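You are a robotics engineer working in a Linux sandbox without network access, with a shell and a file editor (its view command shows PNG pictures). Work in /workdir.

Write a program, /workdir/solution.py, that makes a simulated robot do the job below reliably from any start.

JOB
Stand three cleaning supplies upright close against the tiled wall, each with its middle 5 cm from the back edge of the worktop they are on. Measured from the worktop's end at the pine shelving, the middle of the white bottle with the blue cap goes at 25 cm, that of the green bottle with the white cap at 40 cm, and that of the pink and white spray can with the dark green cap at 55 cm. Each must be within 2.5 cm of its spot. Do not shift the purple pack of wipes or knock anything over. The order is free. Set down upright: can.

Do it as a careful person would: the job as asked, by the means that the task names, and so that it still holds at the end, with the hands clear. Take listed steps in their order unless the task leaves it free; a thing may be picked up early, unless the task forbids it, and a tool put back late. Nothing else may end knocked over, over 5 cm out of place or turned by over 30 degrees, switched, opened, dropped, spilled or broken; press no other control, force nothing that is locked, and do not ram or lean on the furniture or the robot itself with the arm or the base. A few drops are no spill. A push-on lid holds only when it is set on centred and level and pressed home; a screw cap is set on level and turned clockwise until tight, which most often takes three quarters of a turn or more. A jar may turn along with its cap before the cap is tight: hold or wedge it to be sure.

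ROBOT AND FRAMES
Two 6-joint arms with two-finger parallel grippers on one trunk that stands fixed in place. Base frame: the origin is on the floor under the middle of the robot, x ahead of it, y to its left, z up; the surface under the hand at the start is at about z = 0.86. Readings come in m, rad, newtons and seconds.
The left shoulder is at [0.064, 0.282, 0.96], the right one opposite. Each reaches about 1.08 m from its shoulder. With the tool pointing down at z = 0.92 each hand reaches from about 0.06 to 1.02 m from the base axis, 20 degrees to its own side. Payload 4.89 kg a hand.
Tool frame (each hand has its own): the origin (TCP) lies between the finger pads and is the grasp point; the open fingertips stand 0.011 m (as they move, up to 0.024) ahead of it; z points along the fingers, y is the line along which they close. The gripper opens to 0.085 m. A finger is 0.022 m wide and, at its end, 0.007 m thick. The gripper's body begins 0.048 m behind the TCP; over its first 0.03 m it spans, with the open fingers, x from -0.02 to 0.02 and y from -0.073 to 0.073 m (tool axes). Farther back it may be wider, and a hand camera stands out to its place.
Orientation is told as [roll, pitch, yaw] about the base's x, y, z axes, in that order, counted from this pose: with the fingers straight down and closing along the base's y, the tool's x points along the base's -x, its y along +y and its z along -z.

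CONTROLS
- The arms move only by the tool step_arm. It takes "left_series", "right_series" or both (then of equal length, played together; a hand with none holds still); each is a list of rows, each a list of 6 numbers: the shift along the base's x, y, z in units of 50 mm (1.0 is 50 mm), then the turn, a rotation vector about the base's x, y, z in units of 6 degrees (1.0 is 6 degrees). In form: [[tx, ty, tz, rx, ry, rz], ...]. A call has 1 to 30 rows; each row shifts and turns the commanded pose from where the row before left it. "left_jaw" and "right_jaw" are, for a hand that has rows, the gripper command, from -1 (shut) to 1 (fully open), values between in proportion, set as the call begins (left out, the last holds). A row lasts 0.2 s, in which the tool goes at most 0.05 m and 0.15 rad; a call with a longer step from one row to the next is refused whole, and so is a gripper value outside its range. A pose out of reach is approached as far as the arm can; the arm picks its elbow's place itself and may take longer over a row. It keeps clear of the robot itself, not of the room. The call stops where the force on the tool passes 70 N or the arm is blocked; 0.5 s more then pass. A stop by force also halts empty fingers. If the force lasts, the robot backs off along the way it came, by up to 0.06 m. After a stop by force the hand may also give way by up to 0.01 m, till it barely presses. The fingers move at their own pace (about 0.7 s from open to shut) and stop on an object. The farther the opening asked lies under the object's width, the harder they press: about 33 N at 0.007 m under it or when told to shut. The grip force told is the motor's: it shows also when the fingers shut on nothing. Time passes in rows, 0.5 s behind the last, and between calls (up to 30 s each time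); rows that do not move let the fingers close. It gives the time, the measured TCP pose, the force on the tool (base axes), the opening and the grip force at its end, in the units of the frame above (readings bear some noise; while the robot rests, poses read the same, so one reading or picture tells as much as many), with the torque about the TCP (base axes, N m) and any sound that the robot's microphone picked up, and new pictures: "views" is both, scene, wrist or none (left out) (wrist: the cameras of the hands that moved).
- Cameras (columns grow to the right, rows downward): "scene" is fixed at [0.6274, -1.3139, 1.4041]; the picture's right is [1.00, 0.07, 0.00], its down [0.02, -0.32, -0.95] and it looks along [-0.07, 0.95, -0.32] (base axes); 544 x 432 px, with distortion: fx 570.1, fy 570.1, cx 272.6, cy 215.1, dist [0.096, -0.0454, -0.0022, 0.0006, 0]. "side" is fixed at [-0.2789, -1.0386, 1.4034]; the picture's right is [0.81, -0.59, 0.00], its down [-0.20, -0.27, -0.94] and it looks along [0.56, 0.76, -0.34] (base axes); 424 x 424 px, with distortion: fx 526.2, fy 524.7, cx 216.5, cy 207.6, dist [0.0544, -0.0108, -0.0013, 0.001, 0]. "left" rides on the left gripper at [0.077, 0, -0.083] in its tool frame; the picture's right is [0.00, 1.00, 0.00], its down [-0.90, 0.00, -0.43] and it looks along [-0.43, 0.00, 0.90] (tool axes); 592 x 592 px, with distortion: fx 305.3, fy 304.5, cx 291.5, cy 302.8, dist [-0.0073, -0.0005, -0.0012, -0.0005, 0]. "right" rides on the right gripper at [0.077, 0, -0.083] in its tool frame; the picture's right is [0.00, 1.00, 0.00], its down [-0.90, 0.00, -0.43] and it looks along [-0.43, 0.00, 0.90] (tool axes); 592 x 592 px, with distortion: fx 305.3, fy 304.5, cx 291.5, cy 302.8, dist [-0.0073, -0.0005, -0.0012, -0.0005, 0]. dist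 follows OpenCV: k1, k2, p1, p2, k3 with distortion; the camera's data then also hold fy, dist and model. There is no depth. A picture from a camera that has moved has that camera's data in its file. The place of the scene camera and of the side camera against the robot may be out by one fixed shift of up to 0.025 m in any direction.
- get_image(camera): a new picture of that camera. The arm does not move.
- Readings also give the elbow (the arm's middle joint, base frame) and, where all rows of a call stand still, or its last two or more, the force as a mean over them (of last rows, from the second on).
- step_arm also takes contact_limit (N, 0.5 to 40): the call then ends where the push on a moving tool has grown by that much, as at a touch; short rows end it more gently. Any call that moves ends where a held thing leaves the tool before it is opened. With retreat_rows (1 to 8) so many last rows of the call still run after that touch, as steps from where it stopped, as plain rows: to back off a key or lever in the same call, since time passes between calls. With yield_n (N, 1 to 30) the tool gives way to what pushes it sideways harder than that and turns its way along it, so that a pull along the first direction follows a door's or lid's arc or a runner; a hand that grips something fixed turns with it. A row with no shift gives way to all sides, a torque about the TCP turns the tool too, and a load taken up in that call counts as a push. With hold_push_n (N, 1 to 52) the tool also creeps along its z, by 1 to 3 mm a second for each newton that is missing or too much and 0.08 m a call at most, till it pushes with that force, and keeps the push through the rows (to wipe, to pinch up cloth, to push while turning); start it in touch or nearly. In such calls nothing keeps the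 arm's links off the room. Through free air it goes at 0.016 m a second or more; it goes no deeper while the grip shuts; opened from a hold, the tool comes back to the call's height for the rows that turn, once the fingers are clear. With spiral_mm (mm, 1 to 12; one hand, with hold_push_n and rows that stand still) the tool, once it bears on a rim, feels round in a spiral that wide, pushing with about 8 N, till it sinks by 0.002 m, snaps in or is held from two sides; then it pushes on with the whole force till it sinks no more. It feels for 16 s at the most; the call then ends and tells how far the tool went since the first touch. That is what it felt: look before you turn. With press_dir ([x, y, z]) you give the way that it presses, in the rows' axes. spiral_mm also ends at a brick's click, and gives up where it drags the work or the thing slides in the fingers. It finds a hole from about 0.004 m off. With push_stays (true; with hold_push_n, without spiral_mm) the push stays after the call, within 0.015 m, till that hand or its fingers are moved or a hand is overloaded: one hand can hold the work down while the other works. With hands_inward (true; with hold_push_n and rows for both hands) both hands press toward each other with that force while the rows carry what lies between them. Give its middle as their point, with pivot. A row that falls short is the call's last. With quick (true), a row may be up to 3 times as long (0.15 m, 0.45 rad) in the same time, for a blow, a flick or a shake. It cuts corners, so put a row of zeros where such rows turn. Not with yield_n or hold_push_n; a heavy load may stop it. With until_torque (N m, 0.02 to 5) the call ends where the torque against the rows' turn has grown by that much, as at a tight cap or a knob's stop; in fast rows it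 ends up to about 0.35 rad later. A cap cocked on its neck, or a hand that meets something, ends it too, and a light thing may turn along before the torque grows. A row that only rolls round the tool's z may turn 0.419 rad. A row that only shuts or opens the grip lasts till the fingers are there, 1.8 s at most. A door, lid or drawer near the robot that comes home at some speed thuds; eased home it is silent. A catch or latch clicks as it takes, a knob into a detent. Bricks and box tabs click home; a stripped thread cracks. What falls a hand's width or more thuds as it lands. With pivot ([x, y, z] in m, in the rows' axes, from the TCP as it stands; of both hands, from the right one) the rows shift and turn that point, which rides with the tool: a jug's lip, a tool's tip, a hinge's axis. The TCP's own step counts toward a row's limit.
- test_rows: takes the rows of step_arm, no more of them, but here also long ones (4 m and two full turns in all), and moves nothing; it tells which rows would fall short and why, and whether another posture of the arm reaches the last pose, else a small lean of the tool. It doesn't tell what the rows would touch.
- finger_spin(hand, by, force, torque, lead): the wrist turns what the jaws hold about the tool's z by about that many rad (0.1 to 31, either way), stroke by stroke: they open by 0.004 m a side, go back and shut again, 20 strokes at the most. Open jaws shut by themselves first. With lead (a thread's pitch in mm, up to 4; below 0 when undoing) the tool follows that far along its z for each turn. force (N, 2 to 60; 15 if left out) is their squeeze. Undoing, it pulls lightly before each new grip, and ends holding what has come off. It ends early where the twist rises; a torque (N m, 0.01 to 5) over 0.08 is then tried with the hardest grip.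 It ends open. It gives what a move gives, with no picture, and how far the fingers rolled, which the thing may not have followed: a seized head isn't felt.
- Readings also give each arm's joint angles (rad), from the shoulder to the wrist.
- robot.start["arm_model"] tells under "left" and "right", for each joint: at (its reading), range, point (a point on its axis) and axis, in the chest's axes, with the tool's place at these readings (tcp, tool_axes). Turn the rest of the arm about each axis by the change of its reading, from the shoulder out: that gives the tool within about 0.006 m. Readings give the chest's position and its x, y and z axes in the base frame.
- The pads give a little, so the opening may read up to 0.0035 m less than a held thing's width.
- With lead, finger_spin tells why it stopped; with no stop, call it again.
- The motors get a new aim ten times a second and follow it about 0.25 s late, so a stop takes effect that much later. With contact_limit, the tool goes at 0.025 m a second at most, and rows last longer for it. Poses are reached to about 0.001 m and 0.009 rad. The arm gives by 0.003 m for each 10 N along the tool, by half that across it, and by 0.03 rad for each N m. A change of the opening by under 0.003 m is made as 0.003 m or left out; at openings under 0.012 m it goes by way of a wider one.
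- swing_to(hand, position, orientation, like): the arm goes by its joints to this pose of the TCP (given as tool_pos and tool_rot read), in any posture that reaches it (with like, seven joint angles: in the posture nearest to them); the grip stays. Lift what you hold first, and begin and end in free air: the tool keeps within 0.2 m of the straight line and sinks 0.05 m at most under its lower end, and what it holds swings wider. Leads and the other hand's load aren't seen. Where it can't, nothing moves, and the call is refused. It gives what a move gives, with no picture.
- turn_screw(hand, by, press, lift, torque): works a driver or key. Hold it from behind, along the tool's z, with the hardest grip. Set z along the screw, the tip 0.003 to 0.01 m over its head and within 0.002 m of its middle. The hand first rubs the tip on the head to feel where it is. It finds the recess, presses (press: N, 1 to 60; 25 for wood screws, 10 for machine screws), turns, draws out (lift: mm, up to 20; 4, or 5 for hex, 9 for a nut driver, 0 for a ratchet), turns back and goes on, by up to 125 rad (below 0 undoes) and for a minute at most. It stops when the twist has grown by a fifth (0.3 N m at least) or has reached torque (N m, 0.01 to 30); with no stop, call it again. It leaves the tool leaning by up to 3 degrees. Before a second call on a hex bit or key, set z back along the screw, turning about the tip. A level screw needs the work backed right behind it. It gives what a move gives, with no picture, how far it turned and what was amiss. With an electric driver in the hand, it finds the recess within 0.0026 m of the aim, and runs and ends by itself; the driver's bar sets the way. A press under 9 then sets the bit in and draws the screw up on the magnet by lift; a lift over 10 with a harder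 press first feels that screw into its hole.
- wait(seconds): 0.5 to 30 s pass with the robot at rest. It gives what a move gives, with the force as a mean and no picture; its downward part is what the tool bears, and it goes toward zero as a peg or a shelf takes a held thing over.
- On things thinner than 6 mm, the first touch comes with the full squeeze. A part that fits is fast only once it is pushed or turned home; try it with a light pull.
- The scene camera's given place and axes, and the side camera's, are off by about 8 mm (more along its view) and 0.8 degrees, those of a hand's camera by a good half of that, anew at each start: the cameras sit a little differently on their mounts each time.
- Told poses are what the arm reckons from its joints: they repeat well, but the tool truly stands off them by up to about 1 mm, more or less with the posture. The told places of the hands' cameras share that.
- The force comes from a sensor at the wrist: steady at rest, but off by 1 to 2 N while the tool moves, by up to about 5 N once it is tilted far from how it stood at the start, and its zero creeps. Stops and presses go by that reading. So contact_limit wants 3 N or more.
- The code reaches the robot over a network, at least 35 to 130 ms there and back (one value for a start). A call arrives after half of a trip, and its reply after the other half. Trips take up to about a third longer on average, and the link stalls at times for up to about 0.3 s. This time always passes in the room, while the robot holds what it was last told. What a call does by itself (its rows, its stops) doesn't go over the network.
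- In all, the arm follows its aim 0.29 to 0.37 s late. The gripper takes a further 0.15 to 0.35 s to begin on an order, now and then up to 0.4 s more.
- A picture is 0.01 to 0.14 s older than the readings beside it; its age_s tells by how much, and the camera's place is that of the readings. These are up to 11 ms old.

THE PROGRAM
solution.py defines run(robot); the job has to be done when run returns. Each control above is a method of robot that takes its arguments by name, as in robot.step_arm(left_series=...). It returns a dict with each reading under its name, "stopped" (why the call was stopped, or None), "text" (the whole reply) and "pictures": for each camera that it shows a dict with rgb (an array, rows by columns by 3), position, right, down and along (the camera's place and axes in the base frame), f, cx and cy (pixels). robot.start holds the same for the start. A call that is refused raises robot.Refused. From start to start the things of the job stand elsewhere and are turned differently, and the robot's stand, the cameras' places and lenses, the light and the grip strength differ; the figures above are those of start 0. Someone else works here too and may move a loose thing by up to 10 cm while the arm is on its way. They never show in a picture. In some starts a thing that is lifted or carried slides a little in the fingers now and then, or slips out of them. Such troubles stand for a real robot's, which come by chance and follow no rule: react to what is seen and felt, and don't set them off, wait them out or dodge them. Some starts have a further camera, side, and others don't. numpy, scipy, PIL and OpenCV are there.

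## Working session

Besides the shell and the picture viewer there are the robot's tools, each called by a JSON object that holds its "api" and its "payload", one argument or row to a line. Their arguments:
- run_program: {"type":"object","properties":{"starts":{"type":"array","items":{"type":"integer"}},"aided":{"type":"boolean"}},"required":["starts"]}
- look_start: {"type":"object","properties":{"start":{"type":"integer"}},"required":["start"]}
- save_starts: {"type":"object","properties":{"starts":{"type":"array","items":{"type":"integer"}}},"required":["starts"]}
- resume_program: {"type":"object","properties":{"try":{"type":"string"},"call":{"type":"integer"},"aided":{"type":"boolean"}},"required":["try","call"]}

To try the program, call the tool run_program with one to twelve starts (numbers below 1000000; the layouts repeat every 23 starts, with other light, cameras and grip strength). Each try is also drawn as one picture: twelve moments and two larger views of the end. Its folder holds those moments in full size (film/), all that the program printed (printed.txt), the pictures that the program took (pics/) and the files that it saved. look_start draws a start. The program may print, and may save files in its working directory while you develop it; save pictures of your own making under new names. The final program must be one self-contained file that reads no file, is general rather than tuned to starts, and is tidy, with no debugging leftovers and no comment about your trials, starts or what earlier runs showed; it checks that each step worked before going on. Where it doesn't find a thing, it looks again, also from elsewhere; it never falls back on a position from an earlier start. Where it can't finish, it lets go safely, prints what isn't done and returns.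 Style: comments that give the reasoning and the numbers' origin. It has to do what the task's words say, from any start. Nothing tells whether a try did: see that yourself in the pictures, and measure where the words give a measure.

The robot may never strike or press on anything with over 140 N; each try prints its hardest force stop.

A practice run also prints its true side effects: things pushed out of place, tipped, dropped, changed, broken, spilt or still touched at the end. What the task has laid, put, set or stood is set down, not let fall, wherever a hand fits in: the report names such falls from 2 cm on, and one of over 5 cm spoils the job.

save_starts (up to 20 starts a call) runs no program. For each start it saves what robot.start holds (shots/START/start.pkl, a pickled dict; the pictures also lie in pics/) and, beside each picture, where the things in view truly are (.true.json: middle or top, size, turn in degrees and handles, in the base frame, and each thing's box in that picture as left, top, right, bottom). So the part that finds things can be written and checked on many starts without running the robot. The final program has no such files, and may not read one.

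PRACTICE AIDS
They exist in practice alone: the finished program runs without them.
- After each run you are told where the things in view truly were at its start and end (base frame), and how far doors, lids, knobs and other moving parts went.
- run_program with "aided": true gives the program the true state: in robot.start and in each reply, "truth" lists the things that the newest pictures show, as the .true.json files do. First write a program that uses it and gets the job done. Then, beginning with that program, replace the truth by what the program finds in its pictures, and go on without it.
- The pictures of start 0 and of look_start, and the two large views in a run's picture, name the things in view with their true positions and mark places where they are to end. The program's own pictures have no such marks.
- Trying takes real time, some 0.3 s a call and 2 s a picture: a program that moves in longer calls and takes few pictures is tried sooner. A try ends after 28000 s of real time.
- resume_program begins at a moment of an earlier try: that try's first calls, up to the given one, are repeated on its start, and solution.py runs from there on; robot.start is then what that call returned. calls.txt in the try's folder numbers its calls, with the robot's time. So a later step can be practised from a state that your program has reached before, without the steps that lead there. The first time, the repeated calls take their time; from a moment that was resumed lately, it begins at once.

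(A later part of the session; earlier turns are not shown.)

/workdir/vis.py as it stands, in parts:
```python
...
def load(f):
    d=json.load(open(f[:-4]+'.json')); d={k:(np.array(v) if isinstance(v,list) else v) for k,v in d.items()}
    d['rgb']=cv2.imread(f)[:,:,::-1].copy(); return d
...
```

View /tmp/m1.png

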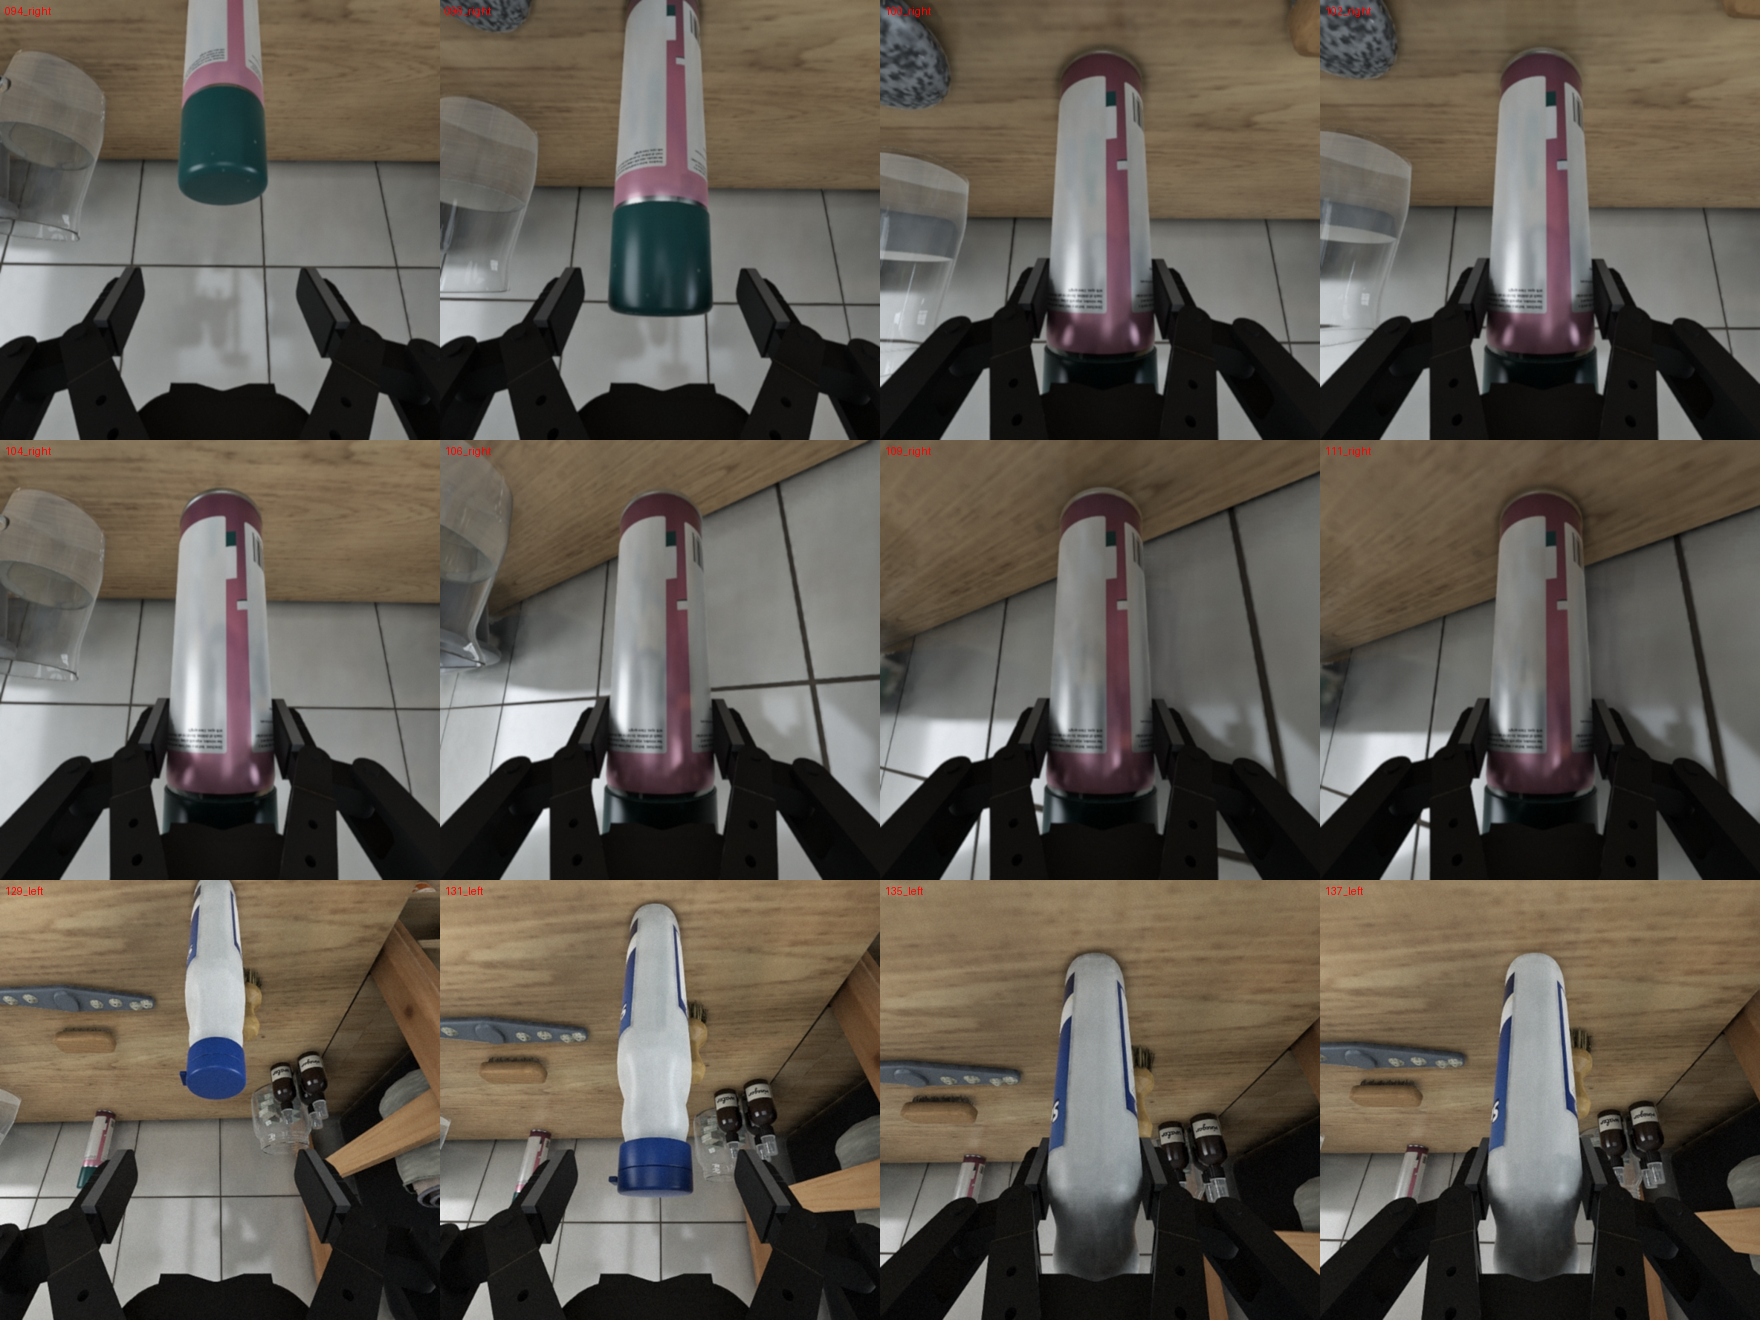

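View /tmp/m2.png

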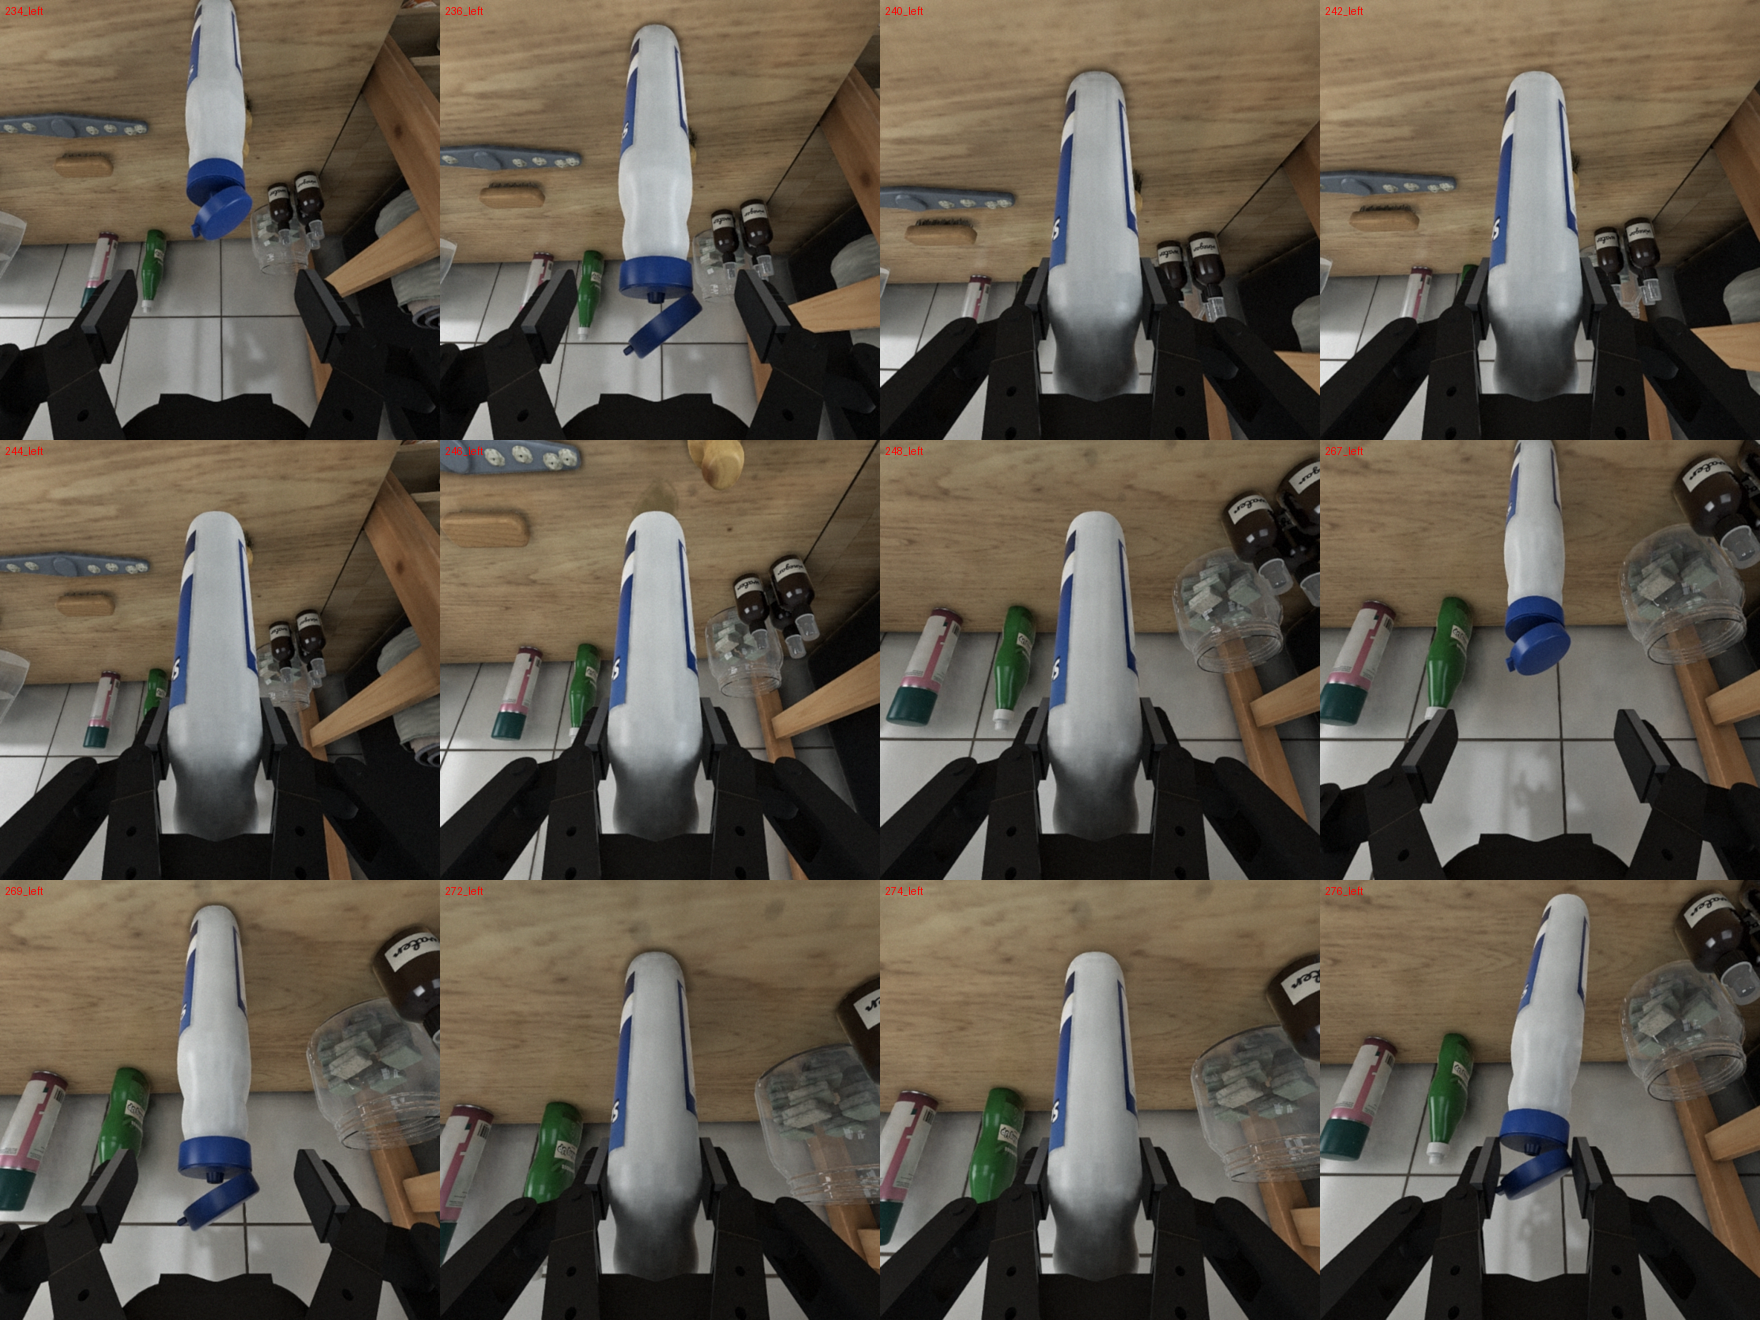

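```bash
cd /workdir && grep -c "white bottle needs another try: it slipped" runs/*/printed.txt | grep -v ":0"; ls runs | wc -l; cat src/a_head.py; python3 - <<'E'
import json,glob
f=sorted(glob.glob('/workdir/shots/0/pics/*true.json')+glob.glob('/workdir/shots/0/*true.json'))
print(f)
if f:
    d=json.load(open(f[0]))
    for t in (d if isinstance(d,list) else d.get('things',d)):
        print(t)
E
```

```text
runs/009_start46/printed.txt:1
runs/012_start82/printed.txt:1
runs/013_start114/printed.txt:3
runs/014_start119/printed.txt:1
runs/014_start122/printed.txt:2
runs/015_start130/printed.txt:6
runs/016_start152/printed.txt:2
runs/018_start190/printed.txt:1
runs/020_start1017/printed.txt:2
runs/020_start12345/printed.txt:3
runs/020_start3001/printed.txt:1
runs/020_start99994/printed.txt:3
97
"""Stand three cleaning supplies in a row against the tiled wall.

The hand cameras find the worktop's back edge and end, and the supplies by fitting their outlines.
Each supply is gripped by its body with the tool tilted forward (pointing straight down, the arms
don't reach the wall), carried along a path that was checked against a model of the room, lowered
until it touches, let go and measured again.

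Units are metres and radians. A tool pose is (x, y, z, tilt, yaw): the fingers point `tilt` away
from straight down toward the heading `yaw`, and always close along a level line.
"""
import itertools
from contextlib import suppress
from dataclasses import dataclass, replace
from functools import cache, partial

import cv2
import numpy as np
from scipy.optimize import minimize
from scipy.spatial.distance import cdist
from scipy.spatial.transform import Rotation

UP = np.array([0.0, 0.0, 1.0])
DEG = np.pi / 180
HANDS = ("left", "right")

# From the job and the robot's description.
WORKTOP_Z = 0.86
SPOT_DEPTH = 0.05
FULL_OPENING = 0.085

# The furniture's sizes, measured in hand-camera pictures. They hang on the worktop's corner at the
# wall and the shelving, which is looked for anew each time.
WORKTOP_DEPTH = 0.80
WORKTOP_LENGTH = 1.30
SHELVING_DEPTH = 0.497
PLATE_Z = 0.797  # the plate that the arms stand on, just in front of the worktop


class Trouble(Exception):
    """A step did not work out; the job looks again and goes on from what it then sees."""


def wrap(angle):
    return (angle + np.pi) % (2 * np.pi) - np.pi


def heading(yaw):
    return np.array([np.cos(yaw), np.sin(yaw), 0.0])


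def shifted(pose, shift):
    return pose + np.r_[shift, 0, 0]


def tool_axes(pose):
    """The tool's x, y and z as the columns of a matrix, for one pose or an array of them."""
    tilt, yaw = pose[..., 3], pose[..., 4]
    st, ct, sy, cy = np.sin(tilt), np.cos(tilt), np.sin(yaw), np.cos(yaw)
    rows = [[-ct * cy, -sy, st * cy], [-ct * sy, cy, st * sy], [-st, 0 * st, -ct]]
    return np.stack([np.stack(row, -1) for row in rows], -2)


# ---------------------------------------------------------------------------------------------
# The supplies and the room
# ---------------------------------------------------------------------------------------------

FINE_CIRCLE = np.array([(np.cos(a), np.sin(a), 1) for a in np.arange(0, 360, 5) * DEG])
CIRCLE = FINE_CIRCLE[::3]


@dataclass(frozen=True, eq=False)
class Supply:
    """A supply's spot and shape. A ring is (height, half of the wide side, half of the thin side),
    read off close-up pictures."""
    name: str
    spot: float  # its middle's distance from the worktop's end
    body: tuple  # rings
    cap: tuple  # rings
    colours: tuple  # all but white, which each of them has
    cap_colour: str
    telltale: tuple  # the colour that gives it away, and the height of that colour's middle
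    grips: tuple  # (height, tilt in degrees) that keep the gripper's body clear of it, best first
    most_skew: int = 0  # degrees of the fingers to its faces: flat ones turn square, oval ones stay askew

    @property
    def height(self):
        return self.cap[-1][0]

    def half_widths(self, height):
        rings = np.array(self.body + self.cap)
        return tuple(np.interp(height, rings[:, 0], rings[:, k]) for k in (1, 2))

    @property
    def is_round(self):
        return self.body[0][1] == self.body[0][2]


WHITE = Supply(
    "white bottle", 0.25,
    body=((0, .039, .022), (.148, .040, .023), (.172, .029, .020), (.189, .019, .019)),
    cap=((.189, .019, .019), (.215, .019, .019)),
    colours=("blue",), cap_colour="blue", telltale=("blue", .203),
    grips=((.12, 55), (.13, 46), (.135, 63), (.143, 37)), most_skew=20)
GREEN = Supply(
    "green bottle", 0.40,
    body=((0, .0345, .0215), (.030, .0355, .0225), (.062, .033, .021), (.100, .0365, .023),
          (.125, .0365, .023), (.145, .0315, .021), (.196, .013, .013)),
    cap=((.196, .015, .015), (.212, .015, .015), (.213, .0085, .0085), (.226, .0085, .0085)),
    colours=("green",), cap_colour="white", telltale=("green", .11),
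    grips=((.105, 50), (.11, 56), (.117, 43), (.13, 36)), most_skew=10)
CAN = Supply(
    "spray can", 0.55,
    body=((0, .028, .028), (.164, .028, .028)),
    cap=((.164, .0275, .0275), (.210, .0265, .0265), (.216, .020, .020)),
    colours=("pink", "teal"), cap_colour="teal", telltale=("teal", .19),
    grips=((.135, 56), (.135, 63), (.138, 49)))
SUPPLIES = (WHITE, GREEN, CAN)


@dataclass(frozen=True, eq=False)
class Placement:
    """Where a supply is: its foot's middle, and its wide side, thin side and axis as columns."""
    supply: Supply
    foot: np.ndarray
    axes: np.ndarray

    @classmethod
    def standing(cls, supply, x, y, yaw, level=WORKTOP_Z):
        axes = np.column_stack([heading(yaw), heading(yaw + np.pi / 2), UP])
        return cls(supply, np.array([x, y, level]), axes)

    @classmethod
    def lying(cls, supply, x, y, yaw, level=WORKTOP_Z, on_edge=False):
        """On its flat side or its narrow edge, with its middle over (x, y) and its cap toward `yaw`."""
        middle = np.array([x, y, level + max(ring[1 if on_edge else 2] for ring in supply.body)])
        across = heading(yaw + np.pi / 2)
        axes = np.column_stack([*((UP, -across) if on_edge else (across, UP)), heading(yaw)])
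        return cls(supply, middle - heading(yaw) * supply.height / 2, axes)

    @property
    def upright(self):
        return self.axes[2, 2] > 0.9

    @property
    def on_edge(self):
        return abs(self.axes[2, 0]) > 0.5

    @property
    def middle(self):
        return self.at(self.supply.height / 2)

    @property
    def lowest(self):
        return self.surface(self.supply.body + self.supply.cap)[:, 2].min()

    @property
    def yaw(self):
        way = self.axes[:, 0 if self.upright else 2]
        return np.arctan2(way[1], way[0])

    def at(self, height):
        return self.foot + height * self.axes[:, 2]

    def put(self, point, yaw, upright):
        """The supply elsewhere on the worktop: upright, or lying on the side that it lies on now."""
        kind = self.standing if upright else partial(self.lying, on_edge=self.on_edge)
        return kind(self.supply, point[0], point[1], yaw)

    def turned(self, turn, pivot):
        """The placement turned about a point by a rotation vector."""
        matrix = Rotation.from_rotvec(turn).as_matrix()
        return Placement(self.supply, pivot + matrix @ (self.foot - pivot), matrix @ self.axes)

    def distance(self, other):
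        """How far the foot or the top is from the other placement's, whichever is farther."""
        return max(np.linalg.norm(self.at(h) - other.at(h)) for h in (0, self.supply.height))

    def surface(self, rings, circle=CIRCLE):
        """Points round each of the rings."""
        oval = np.sign(circle) * abs(circle) ** 0.7  # the bottles are boxier than an ellipse
        local = np.array([(oval if wide > thin else circle) * (wide, thin, height)
                          for height, wide, thin in rings])
        return self.foot + local.reshape(-1, 3) @ self.axes.T

    def spheres(self):
        """Two rows of spheres (x, y, z, radius) that fill the shape, for clearance checks."""
        heights = np.linspace(0.02, self.supply.height - 0.012, 9)
        wide, thin = self.supply.half_widths(heights)
        rows = [np.column_stack([side * (wide - thin), 0 * wide, heights]) for side in (-1, 1)]
        return np.column_stack([self.foot + np.vstack(rows) @ self.axes.T, np.tile(thin, 2)])


@dataclass(frozen=True, eq=False)
class Grasp:
    """How a supply sits in the hand: the TCP is `height` over its foot and `back` short of its
    axis, and the tool is tilted by `tilt` when the supply is upright."""
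    supply: Supply
    height: float
    back: float
    tilt: float
    across_wide: bool = False

    @property
    def width(self):
        return 2 * self.supply.half_widths(self.height)[0 if self.across_wide else 1]

    @property
    def firm(self):
        """Held by its narrow edges, a bottle twists out of the fingers as soon as it slides."""
        return self.supply.is_round or not self.across_wide

    def in_tool(self):
        axis = -np.array([np.sin(self.tilt), 0, np.cos(self.tilt)])
        away = np.array([-np.cos(self.tilt), 0, np.sin(self.tilt)])
        wide = np.cross(axis, away) if self.across_wide else away
        axes = np.column_stack([wide, np.cross(axis, wide), axis])
        return Placement(self.supply, self.back * away - self.height * axis, axes)

    def held_at(self, pose):
        """Where the supply is when the tool has that pose."""
        inside, axes = self.in_tool(), tool_axes(pose)
        return Placement(self.supply, pose[:3] + axes @ inside.foot, axes @ inside.axes)

    def pose(self, placement, yaw):
        """The tool's pose, with that yaw, that holds the supply at a placement."""
        axis = placement.axes[:, 2]
        pose = np.array([0, 0, 0, self.tilt - np.arctan2(axis @ heading(yaw), axis[2]), yaw])
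        return shifted(pose, placement.foot - tool_axes(pose) @ self.in_tool().foot)


@dataclass(frozen=True)
class Room:
    """The worktop's corner at the wall and the shelving, and the heading that faces the wall."""
    x: float
    y: float
    yaw: float

    def local(self, points):
        """Points as (distance from the back edge, distance from the end, height over the top)."""
        offset = points - np.array([self.x, self.y, WORKTOP_Z])
        return offset @ self._axes()

    def point(self, depth, along, height=0.0):
        local = np.stack(np.broadcast_arrays(depth, along, height), -1)
        return np.array([self.x, self.y, WORKTOP_Z]) + local @ self._axes().T

    def _axes(self):
        return np.column_stack([-heading(self.yaw), heading(self.yaw - np.pi / 2), UP])

    def bears(self, placement):
        """Whether there is something under a supply's middle at its level."""
        depth, along, height = self.local(placement.middle)
        if height > 0:
            return 0.01 < depth < WORKTOP_DEPTH and 0 < along < WORKTOP_LENGTH
        return depth > WORKTOP_DEPTH and (abs(placement.middle[:2]) < (0.2, 0.45)).all()

    def drop(self, placement):
        """How far a supply's lowest point is over the worktop, or over the plate in front of it."""
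        return placement.lowest - (WORKTOP_Z if self.local(placement.middle)[0] < WORKTOP_DEPTH else PLATE_Z)

    def off_spot(self, placement):
        """How far a supply is from standing on its spot."""
        if not placement.upright:
            return np.inf
        return np.linalg.norm(placement.foot - self.point(SPOT_DEPTH, placement.supply.spot))
['/workdir/shots/0/pics/000_left.true.json', '/workdir/shots/0/pics/000_right.true.json', '/workdir/shots/0/pics/000_scene.true.json', '/workdir/shots/0/pics/000_side.true.json']
{'name': 'cream cleaner', 'centre': [0.537, 0.163, 0.963], 'size': [0.08, 0.046, 0.205], 'yaw': 0.0, 'tilt': 0, 'foot_top_z': [0.86, 1.065], 'box': [44, 203, 199, 337]}
{'name': 'kitchen unit worktop', 'top': [0.591, -0.253, 0.86], 'size': [1.292, 0.776], 'yaw': -90.0}
{'name': 'washing-up liquid', 'centre': [0.321, 0.037, 0.972], 'size': [0.078, 0.05, 0.225], 'yaw': 0.0, 'tilt': 0, 'foot_top_z': [0.86, 1.085], 'box': [-14, -2, 37, 52]}
{'name': 'air freshener can', 'centre': [0.447, -0.073, 0.957], 'size': [0.057, 0.057, 0.195], 'yaw': 23.0, 'tilt': 0, 'foot_top_z': [0.86, 1.055]}
{'name': 'pack of floor wipes', 'centre': [0.311, -0.351, 0.886], 'size': [0.215, 0.112, 0.053], 'yaw': 109.0, 'tilt': 0, 'foot_top_z': [0.86, 0.913]}
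{'name': 'cream cleaner flip lid', 'centre': [0.537, 0.163, 1.07], 'handles': [[0.537, 0.141, 1.067]], 'moves': 'turns', 'axis': [-1.0, 0.0, 0.0], 'pivot': [0.537, 0.183, 1.067], 'now': -0.0, 'shut_open': [0.0, 150.0], 'box': [18, 287, 101, 353]}
{'name': 'towel roll', 'centre': [0.616, 0.48, 1.051], 'corners': [[0.674, 0.514, 1.063], [0.56, 0.51, 1.072], [0.567, 0.443, 1.084], [0.675, 0.445, 1.084]], 'top_z': 1.142, 'box': [432, 327, 597, 572]}
{'name': 'steel scourer', 'centre': [0.64, -0.28, 0.877], 'corners': [[0.64, -0.244, 0.877], [0.604, -0.28, 0.877], [0.64, -0.315, 0.877], [0.676, -0.281, 0.877]], 'top_z': 0.894}
{'name': 'vinegar bowl', 'centre': [0.55, -0.39, 0.894], 'size': [0.15, 0.148, 0.068], 'yaw': 0.0, 'tilt': 0, 'foot_top_z': [0.86, 0.928]}
{'name': 'vinegar mister button', 'centre': [0.703, 0.37, 0.981], 'handles': [[0.703, 0.37, 0.987]], 'moves': 'slides', 'axis': [0.0, 0.0, -1.0], 'now': -0.0, 'shut_open': [0.0, 0.004], 'box': [351, 409, 363, 425]}
{'name': 'vinegar mister cap', 'centre': [0.703, 0.37, 0.978], 'size': [0.022, 0.022, 0.029], 'yaw': -70.0, 'tilt': 0, 'foot_top_z': [0.964, 0.993], 'box': [345, 398, 368, 431]}
{'name': 'sponge', 'centre': [0.53, -0.22, 0.876], 'corners': [[0.568, -0.181, 0.863], [0.48, -0.2, 0.863], [0.492, -0.259, 0.863], [0.58, -0.24, 0.889]], 'top_z': 0.892}
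{'name': 'wooden scrubbing brush', 'centre': [0.54, 0.23, 0.907], 'size': [0.049, 0.048, 0.094], 'yaw': 0.0, 'tilt': 0, 'foot_top_z': [0.86, 0.954], 'box': [205, 219, 257, 277]}
{'name': 'water mister button', 'centre': [0.734, 0.321, 0.981], 'handles': [[0.734, 0.321, 0.987]], 'moves': 'slides', 'axis': [0.0, 0.0, -1.0], 'now': -0.0, 'shut_open': [0.0, 0.004], 'box': [306, 429, 317, 445]}
{'name': 'water mister cap', 'centre': [0.734, 0.321, 0.978], 'size': [0.022, 0.022, 0.029], 'yaw': -70.0, 'tilt': 0, 'foot_top_z': [0.964, 0.993], 'box': [301, 418, 320, 451]}
{'name': 'lid', 'centre': [0.447, -0.073, 1.05], 'size': [0.057, 0.057, 0.052], 'yaw': 23.0, 'tilt': 0, 'foot_top_z': [1.024, 1.076]}
```

```bash
cd /workdir && cat src/b_see.py
```

```text
# ---------------------------------------------------------------------------------------------
# Seeing
# ---------------------------------------------------------------------------------------------

# The worktop's colour under neutral light. It fills much of every picture, so scaling a picture
# to it takes out the camera's brightness and colour cast.
WOOD_RGB = np.array([0.53, 0.455, 0.353], np.float32)
# (hue, its half range in degrees, least saturation), from the histograms of such pictures
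HUES = {"green": (117, 20, 0.22), "teal": (183, 14, 0.25), "blue": (223, 10, 0.30),
        "pink": (346, 22, 0.16), "wood": (35, 14, 0.17)}
WHITE_WEIGHT = 0.65  # less than a colour's, so that a coloured part stands out against the tiles
TCP_IN_CAMERA = np.array([0, 0.034, 0.108])  # from the camera's told place on the gripper
FINGERS_ROW, PALM_ROW = 0.56, 0.86  # they show only below these shares of a picture's height
# The corners of an open finger's black pad in the tool's frame: 22 mm wide, with a rounded end.
PAD = np.array([(side * x, FULL_OPENING / 2 + y, z) for side in (-1, 1) for y in (0, 0.0017)
                for x, z in ((0.011, -0.026), (0.011, 0.006), (0.0095, 0.0095), (0.006, 0.011))])


def ramp(value, zero, one):
    return np.clip((value - zero) / (one - zero), 0, 1)


def colour_maps(picture, opening):
    """How much each pixel is of each colour and of each supply's colours; NaN where the black
    gripper hides the room. "dark" alone covers the gripper too."""
    rgb = cv2.GaussianBlur(np.asarray(picture["rgb"], np.float32), (0, 0), 0.7) + 1
    red, green, blue = np.moveaxis(rgb, -1, 0)
    wooden = (red > 50) & (abs(green / red - 0.87) < 0.11) & (abs(blue / red - 0.63) < 0.18)
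    rgb *= WOOD_RGB / np.median(rgb[wooden], axis=0) if wooden.mean() > 0.01 else 1 / 255
    hue, saturation, value = np.moveaxis(cv2.cvtColor(rgb, cv2.COLOR_RGB2HSV), -1, 0)
    maps = {"white": ramp(saturation, 0.24, 0.12) * ramp(value, 0.22, 0.32), "light": np.log(value)}
    for name, (middle, half, least) in HUES.items():
        maps[name] = (ramp(abs((hue - middle + 180) % 360 - 180), half + 10, half)
                      * ramp(saturation, least - 0.06, least + 0.06) * ramp(value, 0.08, 0.13))
    for supply in SUPPLIES:
        maps[supply] = np.minimum(sum(map(maps.get, supply.colours)) + WHITE_WEIGHT * maps["white"], 1)
    black = ((value < 0.25) & (saturation < np.maximum(0.3, 0.04 / value))).astype(np.uint8)
    black[:int(FINGERS_ROW * len(black))] = 0
    # What is black between the fingers, which are up to 0.13 m away, belongs to the room.
    between = abs(np.arange(black.shape[1]) - picture["cx"]) < (opening / 2 - 0.005) / 0.13 * picture["f"]
    black[:int(PALM_ROW * len(black)), between] = 0
    hidden = cv2.dilate(cv2.morphologyEx(black, cv2.MORPH_OPEN, np.ones((9, 9))), np.ones((15, 15)))
    for image in maps.values():
        image[hidden > 0] = np.nan
    return maps | {"dark": ramp(value, 0.45, 0.15)}


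@dataclass(frozen=True, eq=False)
class View:
    """A hand camera's picture, with the camera's place, its axes as columns, and its lens."""
    maps: dict
    position: np.ndarray
    axes: np.ndarray
    focal: np.ndarray
    centre: np.ndarray
    distortion: np.ndarray

    @classmethod
    def of(cls, picture, opening):
        return cls(colour_maps(picture, opening), np.array(picture["position"]),
                   np.column_stack([picture[key] for key in ("right", "down", "along")]),
                   np.array([picture["f"], picture.get("fy", picture["f"])]),
                   np.array([picture["cx"], picture["cy"]]), np.array(picture.get("dist", np.zeros(5))))

    def remounted(self, shift, turn):
        """The same picture from a camera that sits off its told place, in its own axes. The turn is
        about the TCP, so that it hardly moves the fingers in the picture."""
        axes = self.axes @ Rotation.from_rotvec(turn).as_matrix()
        position = self.position + self.axes @ shift + (self.axes - axes) @ TCP_IN_CAMERA
        return replace(self, position=position, axes=axes)

    def project(self, points):
        local = (points - self.position) @ self.axes
        flat = np.clip(local[..., :2] / np.maximum(local[..., 2:], 1e-3), -3, 3)
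        k1, k2, p1, p2, _ = self.distortion
        square = np.minimum((flat ** 2).sum(-1, keepdims=True), 2.5)  # the lens model ends with the picture
        bent = flat * (1 + k1 * square + k2 * square ** 2 + 2 * flat @ [[p2], [p1]]) + square * [p2, p1]
        return (bent * self.focal + self.centre).astype(np.float32)

    def cast(self, pixel, z):
        """Where a pixel's ray meets the level z, but for the slight distortion."""
        ray = self.axes @ np.r_[(pixel - self.centre) / self.focal, 1]
        return self.position + ray * (z - self.position[2]) / min(ray[2], -1e-3)

    def sample(self, name, pixels):
        """A map's values at a grid of pixels, NaN outside the picture."""
        return cv2.remap(self.maps[name], pixels.astype(np.float32), None, cv2.INTER_LINEAR,
                         borderValue=np.nan)

    def outline(self, corners, count=48):
        """Pixels evenly round the picture of a convex solid, and the outward normals there."""
        hull = cv2.convexHull(self.project(corners))[:, 0]
        edges = np.roll(hull, -1, axis=0) - hull
        lengths = np.hypot(*edges.T) + 1e-6
        ends = np.cumsum(lengths)
        stations = (np.arange(count) + 0.5) / count * ends[-1]
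        edge = np.searchsorted(ends, stations)
        ways = edges[edge] / lengths[edge, None]
        return hull[edge] + ways * (stations - ends[edge] + lengths[edge])[:, None], ways[:, ::-1] * [1, -1]

    def contrast(self, name, corners, reach):
        """By how much a map is higher inside a solid's outline than outside, looking `reach` to
        both sides. Hidden parts count as no contrast."""
        points, normals = self.outline(corners)
        width = max(reach * self.focal[0] / np.linalg.norm(corners.mean(axis=0) - self.position), 2)
        offsets = np.array([-1, -0.6, -0.25, 0.25, 0.6, 1]) * width
        values = self.sample(name, points[:, None] + offsets[:, None] * normals[:, None])
        return np.nansum(values @ np.repeat([1 / 3, -1 / 3], 3)) / len(points)

    def filling(self, name, corners):
        """The shares of a solid's picture that are of a map's colour and that are in sight."""
        points, _ = self.outline(corners)
        middle = points.mean(axis=0)
        values = self.sample(name, middle + np.array([[0.3], [0.6], [0.8]]) * (points - middle)[:, None])
        return np.mean(values > WHITE_WEIGHT / 2), np.isfinite(values).mean()


def fit(score, start, units, reaches):
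    """The numbers near `start` that make score(numbers, reach) greatest, from coarse to fine.
    `units` are steps in the numbers that each move an outline by about 0.01 m."""
    numbers, units = np.array(start, float), np.array(units)
    for reach in reaches:
        simplex = numbers / units + np.vstack([0 * units, np.eye(len(units))]) * reach / 0.01
        options = {"initial_simplex": simplex, "xatol": 10 * reach, "fatol": 1, "maxfev": 60 * len(units)}
        numbers = units * minimize(lambda x: -score(x * units, reach), simplex[0],
                                   method="Nelder-Mead", options=options).x
    return numbers


def grain(view, reach):
    """The wood's pattern, at the scale `reach`, on a 3 mm grid of the worktop within the arms' reach."""
    grid = np.stack(np.meshgrid(np.arange(0.25, 1, 0.003), np.arange(-0.6, 0.5, 0.003), [WORKTOP_Z]), -1)
    pixels = view.project(grid[:, :, 0])
    wood = cv2.erode((view.sample("wood", pixels) > 0.5).astype(np.float32), np.ones((3, 3)))
    light = np.nan_to_num(view.sample("light", pixels)) * wood
    fine, coarse = (cv2.GaussianBlur(light, (0, 0), cells) / (cv2.GaussianBlur(wood, (0, 0), cells) + 1e-6)
                    for cells in np.array([0.5, 2]) * reach / 0.003)
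    return np.clip((fine - coarse) * wood, -0.05, 0.05)  # the edges of shadows count no more than grain


def find_mount(views, tools):
    """How a camera sits off its told place, as (shift, turn). The shift puts the open fingers' pads
    where the pictures show them; the turn makes the worktop's grain agree between the pictures.
    `tools` are the TCP and the tool's axes at each picture."""
    def pads(shift, reach):
        return sum(view.remounted(shift, turn).contrast("dark", tcp + PAD * (1, side, 1) @ axes.T, reach)
                   for view, (tcp, axes) in zip(views, tools) for side in (-1, 1))

    def grains(turn, reach):
        pairs = itertools.combinations([grain(view.remounted(shift, turn), reach) for view in views], 2)
        matches = [(a * b).sum() / np.sqrt((a * a)[b != 0].sum() * (b * b)[a != 0].sum() + 1) for a, b in pairs]
        return np.mean(matches) - 0.01 * np.square(turn / DEG).sum()  # in doubt, it sits as told

    turn = np.zeros(3)
    play = np.linspace(-0.007, 0.007, 5)  # the mounts are told to be off by 5 mm, more along the view
    shift = max(itertools.product(play, play, 2 * play), key=lambda shift: pads(shift, 0.004))
    shift = fit(pads, shift, [0.01, 0.01, 0.025], (0.003, 0.0015, 0.0008))
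    if len(views) > 1:
        turn = fit(grains, turn, [DEG, DEG, 2 * DEG], (0.005, 0.003))
        shift = fit(pads, shift, [0.01, 0.01, 0.025], (0.0008,))
    return shift, turn


def parts(placement):
    """For the body and the cap: the name of its map, its corners, and its share of the outline."""
    supply = placement.supply
    return [(supply, placement.surface(supply.body), 0.65),
            (supply.cap_colour, placement.surface(supply.cap), 0.35)]


def agreement(views, placement, reach):
    return sum(share * view.contrast(name, corners, reach)
               for name, corners, share in parts(placement) for view in views)


def likeness(views, placement):
    """From 0 to 1: how well the pictures bear out that the supply is there, where it is in sight."""
    coloured, in_sight, shares = np.transpose([
        (*np.sum([view.filling(name, corners) for view in views], axis=0), share)
        for name, corners, share in parts(placement)])
    if in_sight[0] < 0.2:
        return 0.0
    fillings = (coloured + 0.1) / (in_sight + 0.1)  # a cap that is out of sight doesn't count
    return agreement(views, placement, 0.007) / (in_sight @ shares) * np.sqrt(fillings.prod())


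def refit(views, placement, freedoms=3, reaches=(0.012, 0.005, 0.002)):
    """The placement, moved to where the pictures show it by the first `freedoms` of: x, y and yaw,
    and, for a supply that has fallen across something, its height and its slope."""
    def build(x, y, turn=0, rise=0, slope=0):
        turned = placement.turned(turn * UP + slope * heading(placement.yaw - np.pi / 2), placement.middle)
        return replace(turned, foot=turned.foot + (x, y, rise))

    units = [0.01, 0.01, (30 if placement.upright else 8) * DEG, 0.01, 8 * DEG]
    units = units[:2 if placement.upright and placement.supply.is_round else freedoms]
    return build(*fit(lambda numbers, reach: agreement(views, build(*numbers), reach),
                      np.zeros(len(units)), units, reaches))


class GripWatch:
    """Follows a supply between the pads, where it can slide and swing. Its foot is mostly out of
    the holding hand's picture, so its labels are matched to how they looked when it was gripped."""

    UNITS = np.array([0.02, 0.015, 8 * DEG, 5 * DEG, 15 * DEG])  # height, back, tilt, sideways lean, spin

    def __init__(self, view, pose, grasp):
        supply = grasp.supply
        heights = np.arange(0.004, supply.height, 0.003)
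        rings = np.column_stack([heights, *supply.half_widths(heights)])
        held = grasp.held_at(pose)
        points = held.surface(rings, FINE_CIRCLE).reshape(len(rings), -1, 3)
        outward, to_camera = points - held.at(heights[:, None])[:, None], view.position - points
        facing = (outward * to_camera).sum(axis=-1) > 0
        self.marks = ((points[facing] - held.foot) @ held.axes)[None]
        self.grasp, self.colours = grasp, ("white", *supply.colours)
        self.looks = self.read(view, held)

    def read(self, view, held):
        pixels = view.project(held.foot + self.marks @ held.axes.T)
        return np.array([view.sample(name, pixels) for name in self.colours])

    def has_slid(self, view, pose):
        """Whether the supply sits differently than at the last look; `grasp` is brought up to date."""
        build = lambda height, back, tilt: replace(self.grasp, height=height, back=back, tilt=tilt)
        before = np.array([self.grasp.height, self.grasp.back, self.grasp.tilt, 0, 0])
        # In doubt it hasn't moved. One that hangs upright may slide, but its weight keeps it so.
        doubts = 0.009 / self.UNITS * ((1, 2, 3, 0.5, 0.5) if self.grasp.held_at(pose).upright else 1)

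        def score(numbers, reach):
            held = build(*numbers[:3]).held_at(pose)
            across = np.cross(tool_axes(pose)[:, 1], held.axes[:, 2])
            held = held.turned(numbers[3] * across + numbers[4] * held.axes[:, 2], pose[:3])
            misses = np.square(self.read(view, held) - self.looks).ravel()
            mismatch = np.nanmean(np.r_[misses, [0.7] * (len(misses) // 20)])  # few marks in sight prove nothing
            return 0.3 * agreement([view], held, reach) - mismatch - np.linalg.norm((numbers - before) * doubts)

        seeds = [before + (slide, 0, swing * DEG, lean * DEG, 0) for slide in np.arange(0, 0.07, 0.008)
                 for swing in range(-24, 25, 8) for lean in (-4, 0, 4)]
        seeds = [before] + sorted(seeds, key=lambda numbers: -score(numbers, 0.006))[:2]
        fitted = [fit(score, seed, self.UNITS, (0.005, 0.002)) for seed in seeds]
        after = max(fitted, key=lambda numbers: score(numbers, 0.003))[:3]
        slid = (abs(after - before[:3]) > (0.007, 0.007, 4 * DEG)).any()  # more than the fit's scatter
        if slid:
            self.grasp = build(*after)
        return slid


def guesses(view, supply, room):
    """For each patch of the supply's telltale colour, the placement that explains it best: standing,
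    lying flat and lying on edge. From one place these can look alike."""
    colour, height = supply.telltale
    _, _, stats, centres = cv2.connectedComponentsWithStats((view.maps[colour] > 0.5).astype(np.uint8))
    for patch in np.argsort(-stats[1:, cv2.CC_STAT_AREA])[:8] + 1:
        if stats[patch, cv2.CC_STAT_AREA] < 40:
            break
        standing, flat, on_edge = [], [], []
        for up in height + np.array([-0.03, 0, 0.03]):  # labels hide some of the colour, and shift its middle
            x, y, _ = view.cast(centres[patch], WORKTOP_Z + up)
            standing += [Placement.standing(supply, x, y, room.yaw + turn * DEG) for turn in (0, 45, 90, 135)]
            for level, yaw in itertools.product((WORKTOP_Z, PLATE_Z), np.arange(0, 360, 15) * DEG):
                x, y, _ = view.cast(centres[patch], level + 0.03) + (supply.height / 2 - up) * heading(yaw)
                flat.append(Placement.lying(supply, x, y, yaw, level))
                on_edge.append(Placement.lying(supply, x, y, yaw, level, on_edge=True))
        for kind in (standing, flat) if supply.is_round else (standing, flat, on_edge):
            yield from sorted(filter(room.bears, kind), key=lambda p: -agreement([view], p, 0.015))[:1]


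def find(views, supply, room):
    """The supply's most likely placement and its likeness."""
    rough = [refit([view], guess, reaches=[0.012]) for view in views for guess in guesses(view, supply, room)]
    rough.sort(key=lambda placement: -likeness(views, placement))
    fitted = [refit(views, placement) for placement in rough[:6]]
    for lying in [placement for placement in fitted if not placement.upright]:
        propped = refit(views, lying, freedoms=5)
        if propped.middle[2] > lying.middle[2] + 0.007:  # less is within the fit's scatter
            fitted.append(propped)
    merit = lambda placement: max(agreement(views, placement, 0.004), 0) * likeness(views, placement)
    best = max(filter(room.bears, fitted), key=merit, default=None)
    return best, likeness(views, best) if best else 0.0


def beside(views, name, line, way, reach):
    """For each view and each point of a line, a map's mean toward `way` and its mean away from it."""
    points = line[:, None] + np.array([[1], [0.6], [0.25], [-0.25], [-0.6], [-1]]) * reach * way
    values = np.array([view.sample(name, view.project(points)) for view in views])
    return values[..., :3].mean(axis=-1), values[..., 3:].mean(axis=-1)


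def back_edge(views, room, reach):
    """The length of the room's back edge that shows wood in front of white tiles, over all views."""
    line, way = room.point(0, np.arange(0, 1, 0.02)), -heading(room.yaw)
    wood, white = (np.subtract(*beside(views, name, line, way, reach)) for name in ("wood", "white"))
    return 0.02 * np.nansum(np.minimum(wood, -white))


def end_edge(views, room, reach):
    """The length of the room's end that shows wood beside something darker: a gap, a lower shelf
    or the floor. The step is capped, so that what counts is its length."""
    line, way = room.point(np.arange(0.25, WORKTOP_DEPTH, 0.01), 0), heading(room.yaw - np.pi / 2)
    step = np.clip(np.subtract(*beside(views, "light", line, way, reach)) / 0.2, -1, 1)
    return 0.01 * np.nansum(step * beside(views, "wood", line, way, 0.03)[0])


def find_room(views):
    """The room whose edges the pictures show, or None. It is sought all over the arms' reach."""
    rooms = [Room(x, 0.5, yaw) for x in np.arange(0.6, 1.3, 0.01) for yaw in np.arange(-15, 16, 2.5) * DEG]
    rough = max(rooms, key=lambda room: back_edge(views, room, 0.02))
    x, yaw = fit(lambda n, reach: back_edge(views, Room(n[0], rough.y, n[1]), reach),
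                 [rough.x, rough.yaw], [0.01, DEG], (0.012, 0.006))
    rooms = [Room(*Room(x, rough.y, yaw).point(0, along)[:2], yaw) for along in np.arange(-0.5, 0.5, 0.003)]
    rough = max(rooms, key=lambda room: end_edge(views, room, 0.008))
    both = lambda n, reach: back_edge(views, Room(*n), reach) + end_edge(views, Room(*n), reach)
    room = Room(*fit(both, [rough.x, rough.y, rough.yaw], [0.01, 0.01, DEG], (0.006, 0.004)))
    return room if min(back_edge(views, room, 0.008), end_edge(views, room, 0.008)) > 0.2 else None


def is_bare(views, placement, leaving):
    """Whether the worktop under a placement, and 0.04 m around it, shows as wood from somewhere.
    What the supply itself covers where it is `leaving` from is free as well."""
    spheres = placement.spheres()
    rings = (spheres[:, None, :3] + (spheres[:, None, 3:] + margin) * CIRCLE for margin in (-0.01, 0.015, 0.04))
    points = np.vstack(list(rings)) * (1, 1, 0) + WORKTOP_Z * UP
    wood = np.nan_to_num([view.sample("wood", view.project(points)) for view in views]).max(axis=0) > 0.5
    covered = cdist(points[..., :2].reshape(-1, 2), leaving.spheres()[:, :2]).min(axis=1) < 0.045
    return (wood.ravel() | covered).all()
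```

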